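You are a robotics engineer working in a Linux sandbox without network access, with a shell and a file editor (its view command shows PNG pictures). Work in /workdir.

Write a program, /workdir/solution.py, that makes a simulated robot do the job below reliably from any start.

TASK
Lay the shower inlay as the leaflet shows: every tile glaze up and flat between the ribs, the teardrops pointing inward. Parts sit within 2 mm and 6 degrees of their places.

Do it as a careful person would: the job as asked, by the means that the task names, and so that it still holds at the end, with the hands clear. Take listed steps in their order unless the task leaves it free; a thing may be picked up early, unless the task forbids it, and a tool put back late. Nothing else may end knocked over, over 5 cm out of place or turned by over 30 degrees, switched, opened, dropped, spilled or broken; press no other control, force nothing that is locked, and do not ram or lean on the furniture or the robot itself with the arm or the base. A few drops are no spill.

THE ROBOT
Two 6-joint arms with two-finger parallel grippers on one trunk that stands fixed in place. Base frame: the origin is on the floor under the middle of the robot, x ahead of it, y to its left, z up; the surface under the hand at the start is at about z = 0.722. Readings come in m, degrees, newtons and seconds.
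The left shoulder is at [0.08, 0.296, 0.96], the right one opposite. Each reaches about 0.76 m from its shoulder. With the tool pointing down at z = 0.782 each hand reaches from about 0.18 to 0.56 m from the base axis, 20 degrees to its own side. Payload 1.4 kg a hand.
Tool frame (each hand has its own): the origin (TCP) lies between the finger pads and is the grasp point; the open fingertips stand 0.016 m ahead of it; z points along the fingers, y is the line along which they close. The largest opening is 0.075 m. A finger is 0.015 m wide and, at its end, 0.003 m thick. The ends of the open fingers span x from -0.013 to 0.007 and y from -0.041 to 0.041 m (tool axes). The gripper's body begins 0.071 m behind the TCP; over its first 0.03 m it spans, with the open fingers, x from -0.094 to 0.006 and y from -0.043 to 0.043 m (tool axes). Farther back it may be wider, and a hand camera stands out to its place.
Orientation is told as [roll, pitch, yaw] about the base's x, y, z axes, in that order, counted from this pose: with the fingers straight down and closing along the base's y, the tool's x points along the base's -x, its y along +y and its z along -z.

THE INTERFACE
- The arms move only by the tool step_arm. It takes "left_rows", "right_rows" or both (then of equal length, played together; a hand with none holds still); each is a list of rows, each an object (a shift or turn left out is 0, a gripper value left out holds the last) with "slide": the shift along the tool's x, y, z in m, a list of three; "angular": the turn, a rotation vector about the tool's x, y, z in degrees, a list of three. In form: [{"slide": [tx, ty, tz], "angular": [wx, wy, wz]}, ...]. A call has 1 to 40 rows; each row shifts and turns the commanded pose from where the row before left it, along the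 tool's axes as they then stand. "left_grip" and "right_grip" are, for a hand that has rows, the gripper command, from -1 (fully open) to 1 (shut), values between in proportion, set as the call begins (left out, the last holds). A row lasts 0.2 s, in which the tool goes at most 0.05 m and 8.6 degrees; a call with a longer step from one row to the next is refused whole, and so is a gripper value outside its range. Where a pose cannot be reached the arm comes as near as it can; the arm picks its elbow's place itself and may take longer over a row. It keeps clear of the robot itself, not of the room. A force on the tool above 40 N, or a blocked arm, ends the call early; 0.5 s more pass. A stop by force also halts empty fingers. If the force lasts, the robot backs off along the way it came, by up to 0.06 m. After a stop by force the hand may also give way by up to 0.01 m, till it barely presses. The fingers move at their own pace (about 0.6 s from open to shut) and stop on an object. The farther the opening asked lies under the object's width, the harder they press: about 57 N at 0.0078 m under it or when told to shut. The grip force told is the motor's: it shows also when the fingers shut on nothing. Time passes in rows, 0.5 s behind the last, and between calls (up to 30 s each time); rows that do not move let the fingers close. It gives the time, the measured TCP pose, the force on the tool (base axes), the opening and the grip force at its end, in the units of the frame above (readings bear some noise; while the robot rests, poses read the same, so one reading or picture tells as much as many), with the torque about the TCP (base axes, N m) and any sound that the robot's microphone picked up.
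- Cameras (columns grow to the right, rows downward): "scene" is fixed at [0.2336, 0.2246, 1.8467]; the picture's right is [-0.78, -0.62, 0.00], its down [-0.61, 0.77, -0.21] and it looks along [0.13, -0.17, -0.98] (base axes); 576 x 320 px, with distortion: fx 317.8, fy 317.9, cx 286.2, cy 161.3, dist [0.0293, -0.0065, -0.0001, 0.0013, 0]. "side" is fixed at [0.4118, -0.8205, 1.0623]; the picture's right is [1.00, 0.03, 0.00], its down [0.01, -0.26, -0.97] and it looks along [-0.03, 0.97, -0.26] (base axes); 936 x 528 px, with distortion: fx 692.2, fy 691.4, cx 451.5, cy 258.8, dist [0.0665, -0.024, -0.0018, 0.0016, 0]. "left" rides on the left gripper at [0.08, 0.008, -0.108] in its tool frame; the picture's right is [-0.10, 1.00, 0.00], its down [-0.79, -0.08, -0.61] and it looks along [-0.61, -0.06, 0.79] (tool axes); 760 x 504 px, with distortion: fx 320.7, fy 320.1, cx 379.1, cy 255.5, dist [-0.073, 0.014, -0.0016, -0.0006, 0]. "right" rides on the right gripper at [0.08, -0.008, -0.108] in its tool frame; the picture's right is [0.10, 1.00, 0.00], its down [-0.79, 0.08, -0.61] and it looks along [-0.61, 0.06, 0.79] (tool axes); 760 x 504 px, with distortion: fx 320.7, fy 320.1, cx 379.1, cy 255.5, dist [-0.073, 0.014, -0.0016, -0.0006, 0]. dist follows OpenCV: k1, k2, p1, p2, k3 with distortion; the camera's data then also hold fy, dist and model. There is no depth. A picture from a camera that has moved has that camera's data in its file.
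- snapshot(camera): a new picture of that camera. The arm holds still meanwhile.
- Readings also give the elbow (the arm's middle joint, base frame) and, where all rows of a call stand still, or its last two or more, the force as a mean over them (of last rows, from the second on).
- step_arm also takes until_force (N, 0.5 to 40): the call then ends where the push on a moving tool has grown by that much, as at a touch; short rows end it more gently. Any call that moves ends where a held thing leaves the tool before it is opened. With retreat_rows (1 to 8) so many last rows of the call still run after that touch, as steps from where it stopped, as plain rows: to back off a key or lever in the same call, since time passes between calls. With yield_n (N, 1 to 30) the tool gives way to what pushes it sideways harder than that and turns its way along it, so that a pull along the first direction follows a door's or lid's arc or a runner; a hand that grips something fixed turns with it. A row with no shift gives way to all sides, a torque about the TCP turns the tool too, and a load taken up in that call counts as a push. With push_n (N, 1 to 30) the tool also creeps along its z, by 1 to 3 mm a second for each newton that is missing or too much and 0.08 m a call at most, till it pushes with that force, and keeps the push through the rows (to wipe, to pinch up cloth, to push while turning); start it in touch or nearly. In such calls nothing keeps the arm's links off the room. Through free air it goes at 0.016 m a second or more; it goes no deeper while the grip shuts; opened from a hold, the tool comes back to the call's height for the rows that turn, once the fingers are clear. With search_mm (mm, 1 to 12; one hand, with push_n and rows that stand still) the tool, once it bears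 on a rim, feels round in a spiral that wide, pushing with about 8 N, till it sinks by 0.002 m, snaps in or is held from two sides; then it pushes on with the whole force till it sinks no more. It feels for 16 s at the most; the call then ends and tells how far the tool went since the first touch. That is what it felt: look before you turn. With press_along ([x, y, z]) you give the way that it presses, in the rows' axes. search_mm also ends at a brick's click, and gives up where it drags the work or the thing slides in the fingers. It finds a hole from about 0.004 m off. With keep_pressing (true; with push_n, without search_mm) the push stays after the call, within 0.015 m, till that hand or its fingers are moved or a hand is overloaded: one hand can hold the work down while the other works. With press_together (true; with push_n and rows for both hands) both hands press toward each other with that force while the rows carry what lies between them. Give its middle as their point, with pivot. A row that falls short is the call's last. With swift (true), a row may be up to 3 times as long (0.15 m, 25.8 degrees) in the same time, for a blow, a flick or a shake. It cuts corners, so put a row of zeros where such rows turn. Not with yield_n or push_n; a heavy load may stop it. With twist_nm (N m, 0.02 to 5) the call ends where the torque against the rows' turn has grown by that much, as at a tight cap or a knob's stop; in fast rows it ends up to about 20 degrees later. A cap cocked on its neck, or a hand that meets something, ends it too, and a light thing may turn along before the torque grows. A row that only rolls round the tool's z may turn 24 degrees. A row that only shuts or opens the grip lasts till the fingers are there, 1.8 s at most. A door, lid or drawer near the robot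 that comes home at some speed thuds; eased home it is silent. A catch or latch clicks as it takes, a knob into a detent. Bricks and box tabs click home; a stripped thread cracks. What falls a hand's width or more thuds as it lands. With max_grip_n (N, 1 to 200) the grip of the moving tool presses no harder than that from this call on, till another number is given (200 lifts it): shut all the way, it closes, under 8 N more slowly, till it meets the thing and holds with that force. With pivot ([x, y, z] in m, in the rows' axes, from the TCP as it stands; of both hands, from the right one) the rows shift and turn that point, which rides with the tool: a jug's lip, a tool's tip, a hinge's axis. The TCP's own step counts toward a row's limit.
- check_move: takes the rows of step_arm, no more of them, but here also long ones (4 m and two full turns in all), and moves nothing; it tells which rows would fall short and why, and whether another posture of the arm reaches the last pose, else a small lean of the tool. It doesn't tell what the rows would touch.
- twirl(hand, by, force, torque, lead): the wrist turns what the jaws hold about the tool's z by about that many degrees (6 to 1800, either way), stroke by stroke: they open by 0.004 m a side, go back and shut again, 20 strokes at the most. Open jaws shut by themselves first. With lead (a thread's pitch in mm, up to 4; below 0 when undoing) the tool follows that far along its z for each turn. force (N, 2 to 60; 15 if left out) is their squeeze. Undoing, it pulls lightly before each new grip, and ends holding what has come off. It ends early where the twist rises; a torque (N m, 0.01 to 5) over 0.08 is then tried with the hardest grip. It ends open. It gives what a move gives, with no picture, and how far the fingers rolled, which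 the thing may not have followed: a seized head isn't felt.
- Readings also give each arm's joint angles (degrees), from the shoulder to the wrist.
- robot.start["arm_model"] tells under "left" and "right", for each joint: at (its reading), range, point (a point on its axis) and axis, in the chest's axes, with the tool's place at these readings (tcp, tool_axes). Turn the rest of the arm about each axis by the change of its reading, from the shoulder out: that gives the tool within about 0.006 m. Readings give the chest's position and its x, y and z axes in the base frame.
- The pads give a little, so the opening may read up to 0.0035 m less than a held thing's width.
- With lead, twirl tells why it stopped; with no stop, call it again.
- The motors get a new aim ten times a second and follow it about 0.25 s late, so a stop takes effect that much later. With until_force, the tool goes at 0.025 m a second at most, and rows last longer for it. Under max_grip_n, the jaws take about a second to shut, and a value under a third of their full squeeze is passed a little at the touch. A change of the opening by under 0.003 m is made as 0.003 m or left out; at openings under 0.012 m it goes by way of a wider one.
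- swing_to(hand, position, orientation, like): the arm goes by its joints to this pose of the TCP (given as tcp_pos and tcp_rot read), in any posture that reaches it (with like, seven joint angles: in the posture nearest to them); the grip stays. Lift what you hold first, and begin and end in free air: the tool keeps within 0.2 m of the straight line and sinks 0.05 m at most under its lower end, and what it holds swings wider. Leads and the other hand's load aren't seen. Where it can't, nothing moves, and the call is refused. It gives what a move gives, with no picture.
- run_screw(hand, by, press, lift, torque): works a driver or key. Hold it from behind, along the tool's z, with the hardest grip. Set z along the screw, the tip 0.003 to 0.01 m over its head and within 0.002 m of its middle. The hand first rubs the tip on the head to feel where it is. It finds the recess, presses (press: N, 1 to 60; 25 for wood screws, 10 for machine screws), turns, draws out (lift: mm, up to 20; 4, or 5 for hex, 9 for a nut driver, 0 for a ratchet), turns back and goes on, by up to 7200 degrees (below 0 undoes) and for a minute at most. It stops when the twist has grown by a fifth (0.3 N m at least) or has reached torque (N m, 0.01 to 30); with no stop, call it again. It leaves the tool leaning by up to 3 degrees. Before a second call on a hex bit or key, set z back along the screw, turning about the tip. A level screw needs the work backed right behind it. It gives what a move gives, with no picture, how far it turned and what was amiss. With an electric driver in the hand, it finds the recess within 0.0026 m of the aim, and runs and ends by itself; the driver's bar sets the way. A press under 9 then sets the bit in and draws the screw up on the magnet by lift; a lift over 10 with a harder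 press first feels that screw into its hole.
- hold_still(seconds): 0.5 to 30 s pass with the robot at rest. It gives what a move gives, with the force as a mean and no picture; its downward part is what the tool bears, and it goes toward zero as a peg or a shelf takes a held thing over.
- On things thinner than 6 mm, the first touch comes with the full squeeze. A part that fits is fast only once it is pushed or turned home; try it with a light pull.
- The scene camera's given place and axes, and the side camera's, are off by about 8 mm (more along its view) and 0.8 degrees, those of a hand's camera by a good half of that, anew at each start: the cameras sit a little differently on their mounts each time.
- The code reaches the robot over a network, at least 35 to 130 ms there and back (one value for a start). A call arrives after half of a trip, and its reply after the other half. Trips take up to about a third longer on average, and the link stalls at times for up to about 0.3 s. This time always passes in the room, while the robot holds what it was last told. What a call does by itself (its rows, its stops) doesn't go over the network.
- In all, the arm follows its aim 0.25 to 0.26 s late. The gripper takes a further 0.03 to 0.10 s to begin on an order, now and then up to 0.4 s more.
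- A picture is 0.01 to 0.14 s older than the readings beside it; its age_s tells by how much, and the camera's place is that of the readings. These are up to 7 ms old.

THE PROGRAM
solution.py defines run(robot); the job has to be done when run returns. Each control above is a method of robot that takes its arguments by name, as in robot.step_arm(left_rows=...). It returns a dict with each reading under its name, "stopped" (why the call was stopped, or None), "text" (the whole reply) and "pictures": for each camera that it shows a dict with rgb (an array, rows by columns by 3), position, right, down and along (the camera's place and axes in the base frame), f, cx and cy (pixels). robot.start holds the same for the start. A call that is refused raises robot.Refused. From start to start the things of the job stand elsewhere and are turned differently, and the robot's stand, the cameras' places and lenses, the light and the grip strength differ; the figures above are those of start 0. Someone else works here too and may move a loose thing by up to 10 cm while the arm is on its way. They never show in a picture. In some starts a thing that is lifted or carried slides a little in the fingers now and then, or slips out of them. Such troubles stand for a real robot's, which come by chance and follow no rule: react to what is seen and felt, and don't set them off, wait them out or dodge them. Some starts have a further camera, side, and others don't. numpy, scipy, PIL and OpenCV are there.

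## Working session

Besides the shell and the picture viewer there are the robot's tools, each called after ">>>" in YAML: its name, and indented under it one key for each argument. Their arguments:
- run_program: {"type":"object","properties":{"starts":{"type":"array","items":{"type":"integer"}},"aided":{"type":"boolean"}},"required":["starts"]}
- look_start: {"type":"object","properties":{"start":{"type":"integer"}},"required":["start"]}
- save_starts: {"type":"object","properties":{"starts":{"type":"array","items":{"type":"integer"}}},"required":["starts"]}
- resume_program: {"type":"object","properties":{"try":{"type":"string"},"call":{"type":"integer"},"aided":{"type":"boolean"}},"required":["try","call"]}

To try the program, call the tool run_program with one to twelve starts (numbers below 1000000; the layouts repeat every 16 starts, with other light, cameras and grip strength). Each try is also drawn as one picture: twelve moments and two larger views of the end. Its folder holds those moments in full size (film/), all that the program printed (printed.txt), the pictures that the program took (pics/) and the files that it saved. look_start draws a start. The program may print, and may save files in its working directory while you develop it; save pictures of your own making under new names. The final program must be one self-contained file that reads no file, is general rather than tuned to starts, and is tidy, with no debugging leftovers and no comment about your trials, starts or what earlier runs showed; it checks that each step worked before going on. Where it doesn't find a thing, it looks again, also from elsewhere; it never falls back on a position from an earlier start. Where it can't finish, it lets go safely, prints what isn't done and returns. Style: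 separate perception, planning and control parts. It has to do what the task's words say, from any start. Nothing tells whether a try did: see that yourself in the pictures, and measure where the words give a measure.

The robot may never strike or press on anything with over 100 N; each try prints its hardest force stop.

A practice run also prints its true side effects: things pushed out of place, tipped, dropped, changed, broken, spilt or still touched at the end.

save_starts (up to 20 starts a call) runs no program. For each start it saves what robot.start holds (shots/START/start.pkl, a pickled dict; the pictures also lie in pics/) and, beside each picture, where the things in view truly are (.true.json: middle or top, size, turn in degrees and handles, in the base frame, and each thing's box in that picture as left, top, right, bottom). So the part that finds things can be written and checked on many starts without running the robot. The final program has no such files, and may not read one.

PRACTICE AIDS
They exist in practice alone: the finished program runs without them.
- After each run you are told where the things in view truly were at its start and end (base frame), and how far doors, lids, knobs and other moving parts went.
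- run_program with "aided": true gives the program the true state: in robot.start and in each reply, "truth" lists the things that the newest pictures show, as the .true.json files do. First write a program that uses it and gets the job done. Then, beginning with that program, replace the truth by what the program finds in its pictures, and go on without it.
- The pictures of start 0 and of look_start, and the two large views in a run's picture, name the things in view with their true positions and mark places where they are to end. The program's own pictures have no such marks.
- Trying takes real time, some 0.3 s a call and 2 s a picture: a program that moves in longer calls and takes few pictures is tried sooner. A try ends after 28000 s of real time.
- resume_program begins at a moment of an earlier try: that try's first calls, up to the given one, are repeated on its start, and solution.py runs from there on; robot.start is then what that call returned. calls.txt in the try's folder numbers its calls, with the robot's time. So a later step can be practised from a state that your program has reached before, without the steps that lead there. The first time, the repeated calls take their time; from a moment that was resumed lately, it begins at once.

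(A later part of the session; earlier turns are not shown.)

>>> run_program:
  starts: [1,2,3,5,12,29]
  aided: true

```text
start 1: the program ran to its end; ended at 168 s after 230 calls; force stops 0; side effects: none; picture: runs/006_start1/film.png
truly, at the start (base frame, m): teardrop tile middle [0.414, -0.259, 0.727], turned 109.0 degrees; white octagon tile middle [0.609, -0.152, 0.727], turned -60.0 degrees; white octagon tile middle [0.501, 0.331, 0.727], turned -73.0 degrees; teardrop tile middle [0.405, 0.226, 0.727], turned -140.0 degrees; white octagon tile middle [0.402, -0.158, 0.727], turned -93.0 degrees; red octagon tile middle [0.597, -0.256, 0.727], turned -101.0 degrees; red octagon tile middle [0.39, 0.34, 0.727], turned -101.0 degrees; white octagon tile middle [0.508, -0.146, 0.727], turned -93.0 degrees; teardrop tile middle [0.586, 0.239, 0.727], turned -176.0 degrees; white octagon tile middle [0.505, 0.253, 0.727], turned -93.0 degrees; white octagon tile middle [0.587, 0.323, 0.727], turned -110.0 degrees; teardrop tile middle [0.496, -0.229, 0.727], turned -95.0 degrees; black dot tile middle [0.488, -0.35, 0.727], turned -67.0 degrees; yellow dot tile middle [0.524, 0.421, 0.727], turned -96.0 degrees; black dot tile middle [0.366, -0.339, 0.727], turned 157.0 degrees; black dot tile middle [0.568, 0.395, 0.727], turned -124.0 degrees
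truly, at the end (base frame, m): teardrop tile middle [0.414, -0.259, 0.727], turned 109.0 degrees; white octagon tile middle [0.609, -0.152, 0.727], turned -60.0 degrees; white octagon tile middle [0.501, 0.331, 0.727], turned -73.0 degrees; teardrop tile middle [0.405, 0.226, 0.727], turned -140.0 degrees; white octagon tile middle [0.402, -0.158, 0.727], turned -93.0 degrees; red octagon tile middle [0.597, -0.256, 0.727], turned -101.0 degrees; red octagon tile middle [0.39, 0.34, 0.727], turned -101.0 degrees; white octagon tile middle [0.508, -0.146, 0.727], turned -93.0 degrees; teardrop tile middle [0.586, 0.239, 0.727], turned -176.0 degrees; white octagon tile middle [0.505, 0.253, 0.727], turned -93.0 degrees; white octagon tile middle [0.587, 0.323, 0.727], turned -110.0 degrees; teardrop tile middle [0.496, -0.229, 0.727], turned -95.0 degrees; black dot tile middle [0.488, -0.35, 0.727], turned -67.0 degrees; yellow dot tile middle [0.524, 0.421, 0.727], turned -96.0 degrees; black dot tile middle [0.366, -0.339, 0.727], turned 157.0 degrees; black dot tile middle [0.568, 0.395, 0.727], turned -124.0 degrees
ne q [36.9, 63.2, 0.0, 51.0, 56.2, 92.7, 16.0]
stepyaw t 146.6 cmd [0.4589 0.0048 0.79  ] [  0.  -10.   21.5] err mm [ 0.1 -0.7 -1.4] rot [-0.04  0.09 -0.6 ] F [-0.6, -0.4, -0.9] w 0.0751 stop None q [36.9, 63.2, 0.0, 51.0, 56.3, 92.7, 15.7]
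stepyaw t 147.3 cmd [0.4589 0.0048 0.79  ] [ -0.  -10.   21.2] err mm [ 0.2 -0.7 -1.3] rot [-0.04  0.09 -0.3 ] F [-1.4, 0.7, -0.2] w 0.0751 stop None q [36.9, 63.2, 0.0, 51.0, 56.3, 92.7, 15.7]
stepyaw t 148.2 cmd [0.4589 0.0048 0.79  ] [  0.  -10.   20.9] err mm [-0.3 -0.1 -1.7] rot [ 0.13 -0.06 -0.38] F [-0.6, -0.2, -0.3] w 0.0751 stop None q [36.9, 62.9, 0.0, 51.7, 55.7, 92.8, 16.2]
stepyaw t 148.9 cmd [0.4589 0.0048 0.79  ] [  0.  -10.   20.6] err mm [-0.   0.4 -0.7] rot [ 0.16 -0.15 -0.08] F [-2.3, -0.8, -0.1] w 0.0751 stop None q [36.9, 62.9, 0.0, 51.4, 55.9, 92.8, 16.2]
stepyaw t 149.7 cmd [0.4589 0.0048 0.79  ] [  0.  -10.   20.3] err mm [ 0.9 -0.1 -0.6] rot [ 0.25 -0.12 -0.16] F [-0.5, -0.2, -0.4] w 0.0751 stop None q [36.8, 62.9, 0.0, 51.4, 55.8, 92.8, 16.5]
stepyaw t 150.4 cmd [0.4589 0.0048 0.79  ] [ -0. -10.  20.] err mm [ 0.8  0.1 -0.6] rot [ 0.25 -0.12 -0.16] F [-0.1, 0.3, 0.0] w 0.0751 stop None q [36.8, 62.9, 0.0, 51.4, 55.8, 92.8, 16.8]
grip t 155.6 cmd [ 0.45 -0.45  0.83] [  0. -10. -30.] err mm [-1.5  0.3 -1.3] rot [-0.02 -0.22 -0.28] F [-0.7, 0.8, 0.3] w 0.0751 stop None q [-21.4, 38.2, 0.0, 87.6, 44.2, 91.5, 8.8]
grip t 157.2 cmd [ 0.45 -0.45  0.83] [  0. -10. -30.] err mm [-2.4  0.4 -1.8] rot [ 0.14  0.04 -0.38] F [-0.1, -1.2, -0.6] w 0.054 stop None q [-21.5, 38.3, 0.0, 87.6, 44.3, 91.4, 8.8]
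grip t 158.8 cmd [ 0.45 -0.45  0.83] [  0. -10. -30.] err mm [-2.5  0.3 -1.9] rot [ 0.14  0.04 -0.38] F [-0.4, 0.4, -0.5] w 0.0381 stop None q [-21.5, 38.3, 0.0, 87.6, 44.3, 91.5, 8.8]
grip t 160.4 cmd [ 0.45 -0.45  0.83] [  0. -10. -30.] err mm [-1.9  0.4 -1.5] rot [ 0.09 -0.05 -0.38] F [0.9, 0.0, -0.5] w 0.0211 stop None q [-21.4, 38.3, 0.0, 87.5, 44.3, 91.5, 8.8]
grip t 162.1 cmd [ 0.45 -0.45  0.83] [  0. -10. -30.] err mm [-1.9  0.2 -1.5] rot [ 0.09 -0.05 -0.38] F [0.2, -0.4, -0.7] w 0.0081 stop None q [-21.4, 38.3, 0.0, 87.5, 44.3, 91.5, 8.8]
grip t 163.5 cmd [ 0.45 -0.45  0.83] [  0. -10. -30.] err mm [-2.7  1.  -2. ] rot [ 0.14  0.04 -0.28] F [1.7, -1.7, 1.1] w 0.0 stop None q [-21.4, 38.2, 0.0, 87.7, 44.3, 91.5, 8.8]
grip t 165.8 cmd [ 0.45 -0.45  0.83] [  0. -10. -30.] err mm [-1.9  0.5 -1.8] rot [ 0.09 -0.05 -0.38] F [-1.3, 0.7, -0.1] w 0.0747 stop None q [-21.4, 38.3, 0.0, 87.5, 44.3, 91.5, 8.8]

start 2: the program ran to its end; ended at 168 s after 230 calls; force stops 0; side effects: none; picture: runs/006_start2/film.png
truly, at the start (base frame, m): teardrop tile middle [0.315, -0.192, 0.727], turned -179.0 degrees; white octagon tile middle [0.536, -0.096, 0.727], turned 18.0 degrees; white octagon tile middle [0.398, 0.371, 0.727], turned -89.0 degrees; teardrop tile middle [0.265, 0.261, 0.727], turned 100.0 degrees; white octagon tile middle [0.272, -0.108, 0.727], turned -88.0 degrees; red octagon tile middle [0.545, -0.206, 0.727], turned -84.0 degrees; red octagon tile middle [0.285, 0.348, 0.727], turned -177.0 degrees; white octagon tile middle [0.424, -0.105, 0.727], turned -99.0 degrees; teardrop tile middle [0.472, 0.255, 0.727], turned 1.0 degrees; white octagon tile middle [0.384, 0.284, 0.727], turned -100.0 degrees; white octagon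 tile middle [0.529, 0.39, 0.727], turned -92.0 degrees; teardrop tile middle [0.449, -0.206, 0.727], turned -89.0 degrees; black dot tile middle [0.374, -0.23, 0.727], turned -109.0 degrees; yellow dot tile middle [0.47, 0.383, 0.727], turned -17.0 degrees; black dot tile middle [0.384, -0.287, 0.727], turned -120.0 degrees; black dot tile middle [0.459, 0.479, 0.727], turned -64.0 degrees
truly, at the end (base frame, m): teardrop tile middle [0.315, -0.192, 0.727], turned -179.0 degrees; white octagon tile middle [0.536, -0.096, 0.727], turned 18.0 degrees; white octagon tile middle [0.398, 0.371, 0.727], turned -89.0 degrees; teardrop tile middle [0.265, 0.261, 0.727], turned 100.0 degrees; white octagon tile middle [0.272, -0.108, 0.727], turned -88.0 degrees; red octagon tile middle [0.545, -0.206, 0.727], turned -84.0 degrees; red octagon tile middle [0.285, 0.348, 0.727], turned -177.0 degrees; white octagon tile middle [0.347, -0.115, 0.727], turned -97.0 degrees; teardrop tile middle [0.472, 0.255, 0.727], turned 1.0 degrees; white octagon tile middle [0.384, 0.284, 0.727], turned -100.0 degrees; white octagon tile middle [0.529, 0.39, 0.727], turned -92.0 degrees; teardrop tile middle [0.449, -0.206, 0.727], turned -89.0 degrees; black dot tile middle [0.374, -0.23, 0.727], turned -109.0 degrees; yellow dot tile middle [0.47, 0.383, 0.727], turned -17.0 degrees; black dot tile middle [0.384, -0.287, 0.727], turned -120.0 degrees; black dot tile middle [0.459, 0.479, 0.727], turned -64.0 degrees
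9] w 0.075 stop None q [47.4, 64.1, 0.0, 49.5, 58.2, 94.7, 26.4]
stepyaw t 146.4 cmd [0.3971 0.0752 0.79  ] [  0.  -10.   21.5] err mm [-1.2 -1.6 -0.9] rot [-0.64  0.29 -0.58] F [-0.2, 0.1, 0.1] w 0.075 stop None q [47.4, 64.3, 0.0, 48.9, 58.6, 94.7, 26.1]
stepyaw t 147.2 cmd [0.3971 0.0752 0.79  ] [ -0.  -10.   21.2] err mm [-1.2 -1.5 -0.7] rot [-0.64  0.29 -0.38] F [0.2, 0.3, 1.5] w 0.075 stop None q [47.4, 64.2, 0.0, 48.9, 58.6, 94.7, 26.2]
stepyaw t 147.9 cmd [0.3971 0.0752 0.79  ] [  0.  -10.   20.9] err mm [-1.3 -1.3 -0.8] rot [-0.64  0.29 -0.38] F [0.9, 0.7, 0.3] w 0.075 stop None q [47.4, 64.2, 0.0, 49.0, 58.5, 94.7, 26.5]
stepyaw t 148.7 cmd [0.3971 0.0752 0.79  ] [  0.  -10.   20.6] err mm [-1.4 -1.3 -0.8] rot [-0.64  0.29 -0.08] F [0.4, 0.3, 0.3] w 0.075 stop None q [47.4, 64.2, 0.0, 49.0, 58.5, 94.7, 26.5]
stepyaw t 149.7 cmd [0.3971 0.0752 0.79  ] [  0.  -10.   20.3] err mm [-1.9 -1.9 -2.1] rot [-0.67  0.39 -0.08] F [-4.0, -2.9, 0.2] w 0.075 stop None q [47.4, 64.2, 0.0, 49.2, 58.4, 94.7, 26.8]
stepyaw t 150.4 cmd [0.3971 0.0752 0.79  ] [ -0. -10.  20.] err mm [-1.8 -1.5 -1.6] rot [-0.58  0.43 -0.07] F [-0.8, -0.2, -0.1] w 0.075 stop None q [47.4, 64.2, 0.0, 49.2, 58.4, 94.7, 27.0]
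grip t 156.0 cmd [ 0.45 -0.45  0.83] [  0. -10. -30.] err mm [-8.2 -1.8  4. ] rot [-0.83  0.14 -0.54] F [-1.2, 0.8, -0.6] w 0.075 stop None q [-21.7, 36.6, 0.0, 88.9, 44.4, 92.4, 8.6]
grip t 157.6 cmd [ 0.45 -0.45  0.83] [  0. -10. -30.] err mm [-8.2 -1.5  3.6] rot [-0.53  0.08 -0.59] F [-2.3, 0.5, -0.7] w 0.0541 stop None q [-21.8, 36.7, 0.0, 88.9, 44.4, 92.1, 8.6]
grip t 159.2 cmd [ 0.45 -0.45  0.83] [  0. -10. -30.] err mm [-8.2 -1.6  3.5] rot [-0.55  0.43 -0.52] F [1.0, -0.1, -0.3] w 0.0381 stop None q [-21.7, 37.0, 0.0, 88.5, 44.8, 92.2, 8.6]
grip t 160.9 cmd [ 0.45 -0.45  0.83] [  0. -10. -30.] err mm [-8.2 -1.7  3.4] rot [-0.55  0.43 -0.52] F [0.7, -0.3, 0.1] w 0.0211 stop None q [-21.7, 37.0, 0.0, 88.5, 44.8, 92.2, 8.6]
grip t 162.6 cmd [ 0.45 -0.45  0.83] [  0. -10. -30.] err mm [-8.3 -1.8  3.4] rot [-0.55  0.43 -0.62] F [-0.9, -0.9, 0.0] w 0.008 stop None q [-21.7, 37.0, 0.0, 88.5, 44.8, 92.2, 8.6]
grip t 164.0 cmd [ 0.45 -0.45  0.83] [  0. -10. -30.] err mm [-8.3 -1.8  3.4] rot [-0.55  0.43 -0.62] F [0.5, 0.5, -0.2] w 0.0 stop None q [-21.7, 37.0, 0.0, 88.5, 44.8, 92.2, 8.6]
grip t 165.8 cmd [ 0.45 -0.45  0.83] [  0. -10. -30.] err mm [-7.5 -1.4  3. ] rot [-0.55  0.43 -0.52] F [0.1, -0.8, 1.0] w 0.075 stop None q [-21.6, 37.1, 0.0, 88.4, 44.9, 92.2, 8.6]

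start 3: the program ran to its end; ended at 179 s after 230 calls; force stops 0; side effects: none; picture: runs/006_start3/film.png
truly, at the start (base frame, m): teardrop tile middle [0.26, -0.304, 0.727], turned -47.0 degrees; white octagon tile middle [0.521, -0.102, 0.727], turned -60.0 degrees; white octagon tile middle [0.332, 0.296, 0.727], turned -79.0 degrees; teardrop tile middle [0.237, 0.179, 0.727], turned 112.0 degrees; white octagon tile middle [0.23, -0.215, 0.727], turned -94.0 degrees; red octagon tile middle [0.507, -0.312, 0.727], turned -129.0 degrees; red octagon tile middle [0.232, 0.27, 0.727], turned -109.0 degrees; white octagon tile middle [0.448, -0.223, 0.727], turned -66.0 degrees; teardrop tile middle [0.546, 0.132, 0.727], turned 152.0 degrees; white octagon tile middle [0.404, 0.165, 0.727], turned -77.0 degrees; white octagon tile middle [0.424, 0.262, 0.727], turned -102.0 degrees; teardrop tile middle [0.318, -0.206, 0.727], turned -103.0 degrees; black dot tile middle [0.42, -0.337, 0.727], turned -51.0 degrees; yellow dot tile middle [0.385, 0.367, 0.727], turned -54.0 degrees; black dot tile middle [0.209, -0.397, 0.727], turned -64.0 degrees; black dot tile middle [0.302, 0.383, 0.727], turned -99.0 degrees
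truly, at the end (base frame, m): teardrop tile middle [0.26, -0.304, 0.727], turned -47.0 degrees; white octagon tile middle [0.521, -0.102, 0.727], turned -60.0 degrees; white octagon tile middle [0.332, 0.296, 0.727], turned -79.0 degrees; teardrop tile middle [0.237, 0.179, 0.727], turned 112.0 degrees; white octagon tile middle [0.23, -0.215, 0.727], turned -94.0 degrees; red octagon tile middle [0.507, -0.312, 0.727], turned -129.0 degrees; red octagon tile middle [0.232, 0.27, 0.727], turned -109.0 degrees; white octagon tile middle [0.448, -0.223, 0.727], turned -66.0 degrees; teardrop tile middle [0.546, 0.132, 0.727], turned 152.0 degrees; white octagon tile middle [0.404, 0.165, 0.727], turned -77.0 degrees; white octagon tile middle [0.424, 0.262, 0.727], turned -102.0 degrees; teardrop tile middle [0.318, -0.206, 0.727], turned -103.0 degrees; black dot tile middle [0.42, -0.337, 0.727], turned -51.0 degrees; yellow dot tile middle [0.385, 0.367, 0.727], turned -54.0 degrees; black dot tile middle [0.209, -0.397, 0.727], turned -64.0 degrees; black dot tile middle [0.302, 0.383, 0.727], turned -99.0 degrees
[42.3, 44.3, 0.0, 86.5, 40.1, 93.7, 21.2]
stepyaw t 157.7 cmd [ 0.3732 -0.0095  0.79  ] [  0.  -10.   21.5] err mm [-0.3 -0.3  0.3] rot [-0.22  0.02 -0.33] F [-0.9, -0.6, 0.0] w 0.075 stop None q [42.2, 44.3, 0.0, 86.5, 40.1, 93.7, 20.7]
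stepyaw t 158.5 cmd [ 0.3732 -0.0095  0.79  ] [ -0.  -10.   21.2] err mm [-0.3 -0.3  0.3] rot [-0.22  0.02 -0.03] F [-0.8, -1.1, -0.5] w 0.075 stop None q [42.2, 44.3, 0.0, 86.5, 40.1, 93.7, 20.7]
stepyaw t 159.3 cmd [ 0.3732 -0.0095  0.79  ] [  0.  -10.   20.9] err mm [-0.3 -0.1  0.4] rot [-0.22  0.02 -0.13] F [-0.4, -0.2, 0.3] w 0.075 stop None q [42.2, 44.3, 0.0, 86.5, 40.1, 93.8, 21.1]
stepyaw t 160.1 cmd [ 0.3732 -0.0095  0.79  ] [  0.  -10.   20.6] err mm [-0.3 -0.   0.4] rot [-0.22  0.02  0.17] F [0.9, 0.1, -0.7] w 0.075 stop None q [42.2, 44.3, 0.0, 86.5, 40.1, 93.8, 21.1]
stepyaw t 160.9 cmd [ 0.3732 -0.0095  0.79  ] [  0.  -10.   20.3] err mm [-0.4  0.2  0.4] rot [-0.13  0.06  0.08] F [0.0, -1.2, 0.4] w 0.075 stop None q [42.2, 44.3, 0.0, 86.5, 40.1, 93.8, 21.5]
stepyaw t 161.7 cmd [ 0.3732 -0.0095  0.79  ] [ -0. -10.  20.] err mm [-0.4  0.5  0.2] rot [-0.03  0.09 -0.  ] F [-0.1, 0.7, -0.1] w 0.075 stop None q [42.2, 44.3, 0.0, 86.5, 40.1, 93.8, 21.8]
grip t 166.9 cmd [ 0.45 -0.45  0.83] [  0. -10. -30.] err mm [-1.7  0.3  2.8] rot [-0.05 -0.09 -0.1 ] F [-1.5, 0.5, 0.9] w 0.075 stop None q [-21.4, 37.9, 0.0, 87.1, 45.1, 91.6, 8.6]
grip t 168.6 cmd [ 0.45 -0.45  0.83] [  0. -10. -30.] err mm [-2.1  0.6  2.5] rot [-0.14 -0.04 -0.12] F [-1.0, 0.1, -0.3] w 0.0541 stop None q [-21.3, 37.9, 0.0, 87.2, 45.0, 91.6, 8.7]
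grip t 170.3 cmd [ 0.45 -0.45  0.83] [  0. -10. -30.] err mm [-2.3  0.5  2.5] rot [-0.14 -0.04 -0.22] F [-0.9, -0.5, -1.0] w 0.0381 stop None q [-21.3, 37.9, 0.0, 87.2, 45.0, 91.6, 8.7]
grip t 172.0 cmd [ 0.45 -0.45  0.83] [  0. -10. -30.] err mm [-2.   1.1  2.4] rot [-0.14 -0.04 -0.12] F [-1.3, 0.3, 0.1] w 0.021 stop None q [-21.3, 37.9, 0.0, 87.2, 45.0, 91.6, 8.7]
grip t 173.7 cmd [ 0.45 -0.45  0.83] [  0. -10. -30.] err mm [-2.1  0.9  2.4] rot [-0.14 -0.04 -0.12] F [-0.3, -0.1, -0.2] w 0.008 stop None q [-21.3, 37.9, 0.0, 87.2, 45.0, 91.6, 8.7]
grip t 175.2 cmd [ 0.45 -0.45  0.83] [  0. -10. -30.] err mm [-2.2  0.8  2.4] rot [-0.14 -0.04 -0.12] F [-0.8, 0.2, 0.1] w 0.0 stop None q [-21.3, 37.9, 0.0, 87.2, 45.0, 91.6, 8.7]
grip t 177.5 cmd [ 0.45 -0.45  0.83] [  0. -10. -30.] err mm [-2.2  1.   2.6] rot [-0.09  0.05 -0.12] F [0.3, -0.7, 0.3] w 0.075 stop None q [-21.3, 37.9, 0.0, 87.2, 45.1, 91.6, 8.7]

start 5: the program ran to its end; ended at 169 s after 230 calls; force stops 0; side effects: none; picture: runs/006_start5/film.png
truly, at the start (base frame, m): teardrop tile middle [0.331, -0.307, 0.727], turned -155.0 degrees; white octagon tile middle [0.559, -0.183, 0.727], turned -100.0 degrees; white octagon tile middle [0.434, 0.263, 0.727], turned -83.0 degrees; teardrop tile middle [0.343, 0.17, 0.727], turned 107.0 degrees; white octagon tile middle [0.317, -0.178, 0.727], turned -87.0 degrees; red octagon tile middle [0.552, -0.31, 0.727], turned -111.0 degrees; red octagon tile middle [0.331, 0.272, 0.727], turned -78.0 degrees; white octagon tile middle [0.474, -0.187, 0.727], turned -68.0 degrees; teardrop tile middle [0.532, 0.183, 0.727], turned 169.0 degrees; white octagon tile middle [0.425, 0.185, 0.727], turned -101.0 degrees; white octagon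 tile middle [0.552, 0.268, 0.727], turned -95.0 degrees; teardrop tile middle [0.438, -0.275, 0.727], turned -76.0 degrees; black dot tile middle [0.44, -0.347, 0.727], turned -62.0 degrees; yellow dot tile middle [0.443, 0.374, 0.727], turned 150.0 degrees; black dot tile middle [0.411, -0.394, 0.727], turned -99.0 degrees; black dot tile middle [0.495, 0.37, 0.727], turned -27.0 degrees
truly, at the end (base frame, m): teardrop tile middle [0.331, -0.307, 0.727], turned -155.0 degrees; white octagon tile middle [0.559, -0.183, 0.727], turned -100.0 degrees; white octagon tile middle [0.434, 0.263, 0.727], turned -83.0 degrees; teardrop tile middle [0.343, 0.17, 0.727], turned 107.0 degrees; white octagon tile middle [0.317, -0.178, 0.727], turned -87.0 degrees; red octagon tile middle [0.552, -0.31, 0.727], turned -111.0 degrees; red octagon tile middle [0.331, 0.272, 0.727], turned -78.0 degrees; white octagon tile middle [0.474, -0.187, 0.727], turned -68.0 degrees; teardrop tile middle [0.532, 0.183, 0.727], turned 169.0 degrees; white octagon tile middle [0.425, 0.185, 0.727], turned -101.0 degrees; white octagon tile middle [0.552, 0.268, 0.727], turned -95.0 degrees; teardrop tile middle [0.438, -0.275, 0.727], turned -76.0 degrees; black dot tile middle [0.44, -0.347, 0.727], turned -62.0 degrees; yellow dot tile middle [0.443, 0.374, 0.727], turned 150.0 degrees; black dot tile middle [0.411, -0.394, 0.727], turned -99.0 degrees; black dot tile middle [0.495, 0.37, 0.727], turned -27.0 degrees
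.8, 55.7, 0.0, 65.7, 49.2, 92.7, 15.7]
stepyaw t 148.2 cmd [ 0.4402 -0.012   0.79  ] [  0.  -10.   21.5] err mm [-2.  -0.4 -1.9] rot [-0.09 -0.04 -0.32] F [1.4, 1.9, -1.0] w 0.0751 stop None q [36.8, 55.2, 0.0, 66.7, 48.5, 92.8, 15.4]
stepyaw t 149.0 cmd [ 0.4402 -0.012   0.79  ] [ -0.  -10.   21.2] err mm [-1.4  0.1 -0.4] rot [ 0.04 -0.09 -0.1 ] F [-1.3, -1.2, 0.6] w 0.0751 stop None q [36.8, 55.3, 0.0, 66.2, 48.8, 92.8, 15.5]
stepyaw t 149.7 cmd [ 0.4402 -0.012   0.79  ] [  0.  -10.   20.9] err mm [-1.2  0.4 -0.5] rot [ 0.07 -0.19 -0.2 ] F [0.5, -0.4, 1.1] w 0.0751 stop None q [36.8, 55.3, 0.0, 66.2, 48.7, 92.8, 15.8]
stepyaw t 150.5 cmd [ 0.4402 -0.012   0.79  ] [  0.  -10.   20.6] err mm [-1.2  0.4 -0.5] rot [ 0.07 -0.19  0.2 ] F [0.6, -0.5, -0.1] w 0.0751 stop None q [36.8, 55.3, 0.0, 66.2, 48.8, 92.8, 15.8]
stepyaw t 151.3 cmd [ 0.4402 -0.012   0.79  ] [  0.  -10.   20.3] err mm [-1.2  0.6 -0.6] rot [ 0.16 -0.15  0.22] F [-0.1, 0.4, 0.4] w 0.0751 stop None q [36.8, 55.3, 0.0, 66.2, 48.7, 92.8, 16.1]
stepyaw t 152.0 cmd [ 0.4402 -0.012   0.79  ] [ -0. -10.  20.] err mm [-1.   1.  -0.7] rot [ 0.16 -0.15  0.12] F [0.6, 0.1, 1.1] w 0.0751 stop None q [36.8, 55.3, 0.0, 66.2, 48.7, 92.8, 16.4]
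grip t 156.9 cmd [ 0.45 -0.45  0.83] [  0. -10. -30.] err mm [-3.4  0.5  0. ] rot [-0.32 -0.16 -0.04] F [-2.0, 0.0, 0.0] w 0.0751 stop None q [-21.3, 37.6, 0.0, 88.2, 44.0, 91.7, 8.5]
grip t 158.6 cmd [ 0.45 -0.45  0.83] [  0. -10. -30.] err mm [-3.6  0.5 -0.6] rot [-0.14 -0.04 -0.12] F [-1.4, 0.1, 0.0] w 0.054 stop None q [-21.4, 37.8, 0.0, 88.1, 44.1, 91.6, 8.5]
grip t 160.2 cmd [ 0.45 -0.45  0.83] [  0. -10. -30.] err mm [-4.   1.4 -0.8] rot [-0.14 -0.04 -0.02] F [1.7, 0.0, 1.1] w 0.0381 stop None q [-21.3, 37.7, 0.0, 88.3, 44.0, 91.6, 8.6]
grip t 161.8 cmd [ 0.45 -0.45  0.83] [  0. -10. -30.] err mm [-4.   1.2 -0.9] rot [-0.14 -0.04 -0.02] F [0.8, -0.4, -0.3] w 0.0211 stop None q [-21.4, 37.7, 0.0, 88.3, 44.0, 91.6, 8.6]
grip t 163.4 cmd [ 0.45 -0.45  0.83] [  0. -10. -30.] err mm [-4.1  1.1 -0.9] rot [-0.14 -0.04 -0.12] F [-0.2, 0.8, -0.1] w 0.0081 stop None q [-21.4, 37.8, 0.0, 88.3, 44.0, 91.6, 8.6]
grip t 165.2 cmd [ 0.45 -0.45  0.83] [  0. -10. -30.] err mm [-4.1  1.  -0.9] rot [-0.14 -0.04 -0.12] F [0.0, -0.7, -0.4] w 0.0 stop None q [-21.4, 37.8, 0.0, 88.3, 44.0, 91.6, 8.6]
grip t 167.2 cmd [ 0.45 -0.45  0.83] [  0. -10. -30.] err mm [-3.1  0.8 -0.7] rot [-0.19 -0.12 -0.02] F [-0.7, 0.5, -0.2] w 0.0751 stop None q [-21.3, 37.8, 0.0, 88.1, 44.1, 91.6, 8.5]

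start 12: the program ran to its end; ended at 178 s after 230 calls; force stops 0; side effects: none; picture: runs/006_start12/film.png
truly, at the start (base frame, m): teardrop tile middle [0.266, -0.347, 0.727], turned -174.0 degrees; white octagon tile middle [0.475, -0.248, 0.727], turned -80.0 degrees; white octagon tile middle [0.348, 0.244, 0.727], turned -83.0 degrees; teardrop tile middle [0.24, 0.123, 0.727], turned 55.0 degrees; white octagon tile middle [0.281, -0.233, 0.727], turned -83.0 degrees; red octagon tile middle [0.459, -0.33, 0.727], turned -88.0 degrees; red octagon tile middle [0.212, 0.239, 0.727], turned -96.0 degrees; white octagon tile middle [0.369, -0.23, 0.727], turned 17.0 degrees; teardrop tile middle [0.423, 0.126, 0.727], turned -166.0 degrees; white octagon tile middle [0.337, 0.159, 0.727], turned -88.0 degrees; white octagon tile middle [0.439, 0.205, 0.727], turned -98.0 degrees; teardrop tile middle [0.369, -0.35, 0.727], turned 142.0 degrees; black dot tile middle [0.31, -0.428, 0.727], turned -74.0 degrees; yellow dot tile middle [0.468, 0.333, 0.727], turned -114.0 degrees; black dot tile middle [0.2, -0.281, 0.727], turned -136.0 degrees; black dot tile middle [0.358, 0.313, 0.727], turned 36.0 degrees
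truly, at the end (base frame, m): teardrop tile middle [0.266, -0.347, 0.727], turned -174.0 degrees; white octagon tile middle [0.475, -0.248, 0.727], turned -80.0 degrees; white octagon tile middle [0.348, 0.244, 0.727], turned -83.0 degrees; teardrop tile middle [0.24, 0.123, 0.727], turned 55.0 degrees; white octagon tile middle [0.281, -0.233, 0.727], turned -83.0 degrees; red octagon tile middle [0.459, -0.33, 0.727], turned -88.0 degrees; red octagon tile middle [0.212, 0.239, 0.727], turned -96.0 degrees; white octagon tile middle [0.369, -0.23, 0.727], turned 17.0 degrees; teardrop tile middle [0.423, 0.126, 0.727], turned -166.0 degrees; white octagon tile middle [0.337, 0.159, 0.727], turned -88.0 degrees; white octagon tile middle [0.439, 0.205, 0.727], turned -98.0 degrees; teardrop tile middle [0.369, -0.35, 0.727], turned 142.0 degrees; black dot tile middle [0.31, -0.428, 0.727], turned -74.0 degrees; yellow dot tile middle [0.468, 0.333, 0.727], turned -114.0 degrees; black dot tile middle [0.2, -0.281, 0.727], turned -136.0 degrees; black dot tile middle [0.358, 0.313, 0.727], turned 36.0 degrees
35.7, 0.0, 101.7, 33.0, 93.2, 17.7]
stepyaw t 156.6 cmd [ 0.3548 -0.0572  0.79  ] [  0.  -10.   21.5] err mm [1.2 1.  0.4] rot [-0.15 -0.16 -0.33] F [-1.1, -0.4, -0.1] w 0.0749 stop None q [38.9, 35.8, 0.0, 101.5, 33.1, 93.2, 17.5]
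stepyaw t 157.4 cmd [ 0.3548 -0.0572  0.79  ] [ -0.  -10.   21.2] err mm [ 0.7  0.5 -0.1] rot [-0.15 -0.16 -0.03] F [0.5, 0.3, 0.1] w 0.0749 stop None q [38.9, 35.8, 0.0, 101.6, 33.0, 93.2, 17.5]
stepyaw t 158.2 cmd [ 0.3548 -0.0572  0.79  ] [  0.  -10.   20.9] err mm [-0.5 -0.2 -0.7] rot [-0.22  0.02 -0.13] F [1.2, 0.9, 0.1] w 0.0749 stop None q [38.9, 35.7, 0.0, 101.9, 33.0, 93.3, 17.8]
stepyaw t 159.0 cmd [ 0.3548 -0.0572  0.79  ] [  0.  -10.   20.6] err mm [-1.  -0.3 -0.3] rot [-0.22  0.02  0.27] F [0.8, 0.7, -0.4] w 0.0749 stop None q [38.9, 35.6, 0.0, 102.0, 33.0, 93.2, 17.8]
stepyaw t 159.8 cmd [ 0.3548 -0.0572  0.79  ] [  0.  -10.   20.3] err mm [-0.   0.8  1. ] rot [-0.09 -0.03  0.08] F [0.4, -0.4, -0.3] w 0.0749 stop None q [38.9, 35.6, 0.0, 101.6, 33.3, 93.2, 18.2]
stepyaw t 160.6 cmd [ 0.3548 -0.0572  0.79  ] [ -0. -10.  20.] err mm [-1.1  0.1  0.7] rot [-0.16  0.15 -0.02] F [1.0, 0.5, -0.4] w 0.0749 stop None q [38.9, 35.6, 0.0, 101.9, 33.3, 93.3, 18.6]
grip t 165.3 cmd [ 0.45 -0.45  0.83] [  0. -10. -30.] err mm [-1.1 -0.7 -3.1] rot [-0.19 -0.12 -0.12] F [-1.2, 1.2, 0.6] w 0.0749 stop None q [-21.4, 38.5, 0.0, 87.4, 44.0, 91.7, 8.6]
grip t 167.0 cmd [ 0.45 -0.45  0.83] [  0. -10. -30.] err mm [-1.  -0.8 -3.3] rot [-0.27 -0.07 -0.24] F [-0.6, -0.4, -0.2] w 0.0541 stop None q [-21.4, 38.5, 0.0, 87.5, 43.9, 91.7, 8.6]
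grip t 168.7 cmd [ 0.45 -0.45  0.83] [  0. -10. -30.] err mm [-1.7 -0.7 -3.6] rot [-0.07  0.27 -0.23] F [0.3, -0.6, 0.0] w 0.038 stop None q [-21.4, 38.8, 0.0, 87.0, 44.5, 91.6, 8.6]
grip t 170.4 cmd [ 0.45 -0.45  0.83] [  0. -10. -30.] err mm [-1.7 -0.7 -3.6] rot [-0.07  0.27 -0.23] F [0.2, 0.3, 0.1] w 0.0211 stop None q [-21.4, 38.8, 0.0, 87.0, 44.5, 91.7, 8.6]
grip t 172.1 cmd [ 0.45 -0.45  0.83] [  0. -10. -30.] err mm [-1.7 -0.6 -3.6] rot [-0.07  0.27 -0.23] F [0.9, -0.1, 0.3] w 0.0081 stop None q [-21.4, 38.8, 0.0, 87.0, 44.5, 91.7, 8.6]
grip t 173.8 cmd [ 0.45 -0.45  0.83] [  0. -10. -30.] err mm [-2.2 -0.2 -4.2] rot [ 0.32  0.16 -0.27] F [1.8, -0.6, -0.1] w 0.0 stop None q [-21.6, 38.8, 0.0, 87.3, 44.3, 91.3, 8.6]
grip t 175.8 cmd [ 0.45 -0.45  0.83] [  0. -10. -30.] err mm [-0.8 -0.7 -3.5] rot [ 0.17 -0.1  -0.27] F [-0.8, 0.3, -0.7] w 0.0749 stop None q [-21.5, 38.7, 0.0, 87.2, 44.2, 91.4, 8.6]

start 29: the program ran to its end; ended at 170 s after 230 calls; force stops 0; side effects: none; picture: runs/006_start29/film.png
truly, at the start (base frame, m): teardrop tile middle [0.403, -0.315, 0.727], turned -166.0 degrees; white octagon tile middle [0.604, -0.211, 0.727], turned -85.0 degrees; white octagon tile middle [0.492, 0.261, 0.727], turned -92.0 degrees; teardrop tile middle [0.38, 0.166, 0.727], turned -79.0 degrees; white octagon tile middle [0.364, -0.175, 0.727], turned -87.0 degrees; red octagon tile middle [0.59, -0.326, 0.727], turned -88.0 degrees; red octagon tile middle [0.366, 0.292, 0.727], turned -172.0 degrees; white octagon tile middle [0.513, -0.218, 0.727], turned -71.0 degrees; teardrop tile middle [0.597, 0.156, 0.727], turned 171.0 degrees; white octagon tile middle [0.513, 0.16, 0.727], turned -85.0 degrees; white octagon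 tile middle [0.583, 0.265, 0.727], turned -132.0 degrees; teardrop tile middle [0.506, -0.305, 0.727], turned -151.0 degrees; black dot tile middle [0.47, -0.38, 0.727], turned -96.0 degrees; yellow dot tile middle [0.427, 0.299, 0.727], turned -64.0 degrees; black dot tile middle [0.365, -0.409, 0.727], turned -175.0 degrees; black dot tile middle [0.48, 0.364, 0.727], turned -133.0 degrees
truly, at the end (base frame, m): teardrop tile middle [0.403, -0.315, 0.727], turned -166.0 degrees; white octagon tile middle [0.604, -0.211, 0.727], turned -85.0 degrees; white octagon tile middle [0.492, 0.261, 0.727], turned -92.0 degrees; teardrop tile middle [0.38, 0.166, 0.727], turned -79.0 degrees; white octagon tile middle [0.364, -0.175, 0.727], turned -87.0 degrees; red octagon tile middle [0.59, -0.326, 0.727], turned -88.0 degrees; red octagon tile middle [0.366, 0.292, 0.727], turned -172.0 degrees; white octagon tile middle [0.513, -0.218, 0.727], turned -71.0 degrees; teardrop tile middle [0.597, 0.156, 0.727], turned 171.0 degrees; white octagon tile middle [0.513, 0.16, 0.727], turned -85.0 degrees; white octagon tile middle [0.583, 0.265, 0.727], turned -132.0 degrees; teardrop tile middle [0.506, -0.305, 0.727], turned -151.0 degrees; black dot tile middle [0.47, -0.38, 0.727], turned -96.0 degrees; yellow dot tile middle [0.427, 0.299, 0.727], turned -64.0 degrees; black dot tile middle [0.365, -0.409, 0.727], turned -175.0 degrees; black dot tile middle [0.48, 0.364, 0.727], turned -133.0 degrees
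 w 0.075 stop None q [32.0, 62.5, 0.0, 51.9, 55.8, 91.9, 11.3]
stepyaw t 148.6 cmd [ 0.4831 -0.0317  0.79  ] [  0.  -10.   21.5] err mm [ 1.1 -0.7  2.7] rot [ 0.04 -0.09 -0.6 ] F [-1.4, -1.5, 0.2] w 0.075 stop None q [31.9, 62.6, 0.0, 51.4, 56.1, 91.9, 10.9]
stepyaw t 149.4 cmd [ 0.4831 -0.0317  0.79  ] [ -0.  -10.   21.2] err mm [-0.4 -0.5  0.9] rot [ 0.  -0.  -0.3] F [1.8, 0.7, -0.2] w 0.075 stop None q [32.0, 62.5, 0.0, 51.9, 55.8, 91.9, 10.9]
stepyaw t 150.2 cmd [ 0.4831 -0.0317  0.79  ] [  0.  -10.   20.9] err mm [-0.2 -0.7  1.3] rot [-0.   0.  -0.4] F [-0.4, -0.7, 0.2] w 0.075 stop None q [32.0, 62.5, 0.0, 51.8, 55.9, 91.9, 11.3]
stepyaw t 151.0 cmd [ 0.4831 -0.0317  0.79  ] [  0.  -10.   20.6] err mm [-0.2 -0.6  1.3] rot [-0.  0.  0.] F [-0.5, -0.2, -0.9] w 0.075 stop None q [32.0, 62.5, 0.0, 51.8, 55.9, 91.9, 11.3]
stepyaw t 151.8 cmd [ 0.4831 -0.0317  0.79  ] [  0.  -10.   20.3] err mm [0.8 0.5 2.6] rot [ 0.16 -0.15  0.02] F [-3.9, -1.5, 0.5] w 0.075 stop None q [32.0, 62.7, 0.0, 51.2, 56.1, 91.9, 11.6]
stepyaw t 152.6 cmd [ 0.4831 -0.0317  0.79  ] [ -0. -10.  20.] err mm [-0.7 -0.4  0.4] rot [0.09 0.03 0.02] F [2.2, 1.6, -0.7] w 0.075 stop None q [32.0, 62.5, 0.0, 52.1, 55.7, 91.9, 11.8]
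grip t 157.6 cmd [ 0.45 -0.45  0.83] [  0. -10. -30.] err mm [-1.   0.3 -0.2] rot [-0.29 -0.3  -0.32] F [-2.1, -0.2, 0.3] w 0.075 stop None q [-21.3, 38.1, 0.0, 87.6, 44.2, 91.7, 8.9]
grip t 159.2 cmd [ 0.45 -0.45  0.83] [  0. -10. -30.] err mm [-0.8  0.4 -0.1] rot [ 0.02 -0.36 -0.46] F [-0.2, 0.2, 0.8] w 0.054 stop None q [-21.4, 38.0, 0.0, 87.6, 44.2, 91.4, 8.9]
grip t 160.9 cmd [ 0.45 -0.45  0.83] [  0. -10. -30.] err mm [-0.8  0.3  0. ] rot [-0.03 -0.44 -0.46] F [-0.1, 0.3, -0.2] w 0.038 stop None q [-21.4, 38.0, 0.0, 87.6, 44.2, 91.4, 8.9]
grip t 162.7 cmd [ 0.45 -0.45  0.83] [  0. -10. -30.] err mm [-0.9  0.2  0. ] rot [-0.03 -0.44 -0.46] F [0.5, 0.2, -0.1] w 0.021 stop None q [-21.4, 38.0, 0.0, 87.6, 44.1, 91.5, 8.9]
grip t 164.4 cmd [ 0.45 -0.45  0.83] [  0. -10. -30.] err mm [-0.7  0.8 -0.3] rot [-0.03 -0.44 -0.36] F [0.8, -0.6, 0.7] w 0.008 stop None q [-21.4, 38.0, 0.0, 87.6, 44.1, 91.5, 8.9]
grip t 166.1 cmd [ 0.45 -0.45  0.83] [  0. -10. -30.] err mm [-1.   0.8 -0.8] rot [ 0.03 -0.14 -0.38] F [0.9, -0.8, -0.3] w 0.0 stop None q [-21.4, 38.3, 0.0, 87.3, 44.4, 91.5, 8.9]
grip t 167.9 cmd [ 0.45 -0.45  0.83] [  0. -10. -30.] err mm [-1.2  0.4 -0.6] rot [ 0.03 -0.14 -0.48] F [-0.3, -1.1, 0.0] w 0.075 stop None q [-21.4, 38.3, 0.0, 87.3, 44.5, 91.4, 8.9]
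```

```bash
cd /workdir; ls runs; grep -h SHORT runs/*/printed.txt | cut -c1-250
```

```text
002_start1
003_start0
004_start0
005_start0
006_start1
006_start12
006_start2
006_start29
006_start3
006_start5
SHORT None ["right hand out of reach, approached as far as the arm can: row 7 (row 7: the arm can't take that pose from this posture; short by 0.002 m and 8.0 degrees)"]
SHORT None ["right hand out of reach, approached as far as the arm can: row 1 (row 1: the arm can't take that pose from this posture; short by 0.003 m and 6.0 degrees)"]
SHORT None ['right hand out of reach, approached as far as the arm can: row 8 (row 8: joint 4 at its end (1 is at the shoulder); short by 0.003 m and 8.0 degrees)']
SHORT None ["right hand out of reach, approached as far as the arm can: row 1 (row 1: the arm can't take that pose from this posture; short by 0.002 m and 6.0 degrees)"]
SHORT None ["left hand out of reach, approached as far as the arm can: row 10 (row 10: the arm can't take that pose from this posture; short by 0.002 m and 8.0 degrees)"]
SHORT None ['left hand out of reach, approached as far as the arm can: row 1 (row 1: joint 4 at its end (1 is at the shoulder); short by 0.001 m and 5.0 degrees)']
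SHORT None ["right hand out of reach, approached as far as the arm can: row 7 (row 7: the arm can't take that pose from this posture; short by 0.001 m and 8.0 degrees)"]
SHORT None ["right hand out of reach, approached as far as the arm can: row 1 (row 1: the arm can't take that pose from this posture; short by 0.002 m and 6.0 degrees)"]
```

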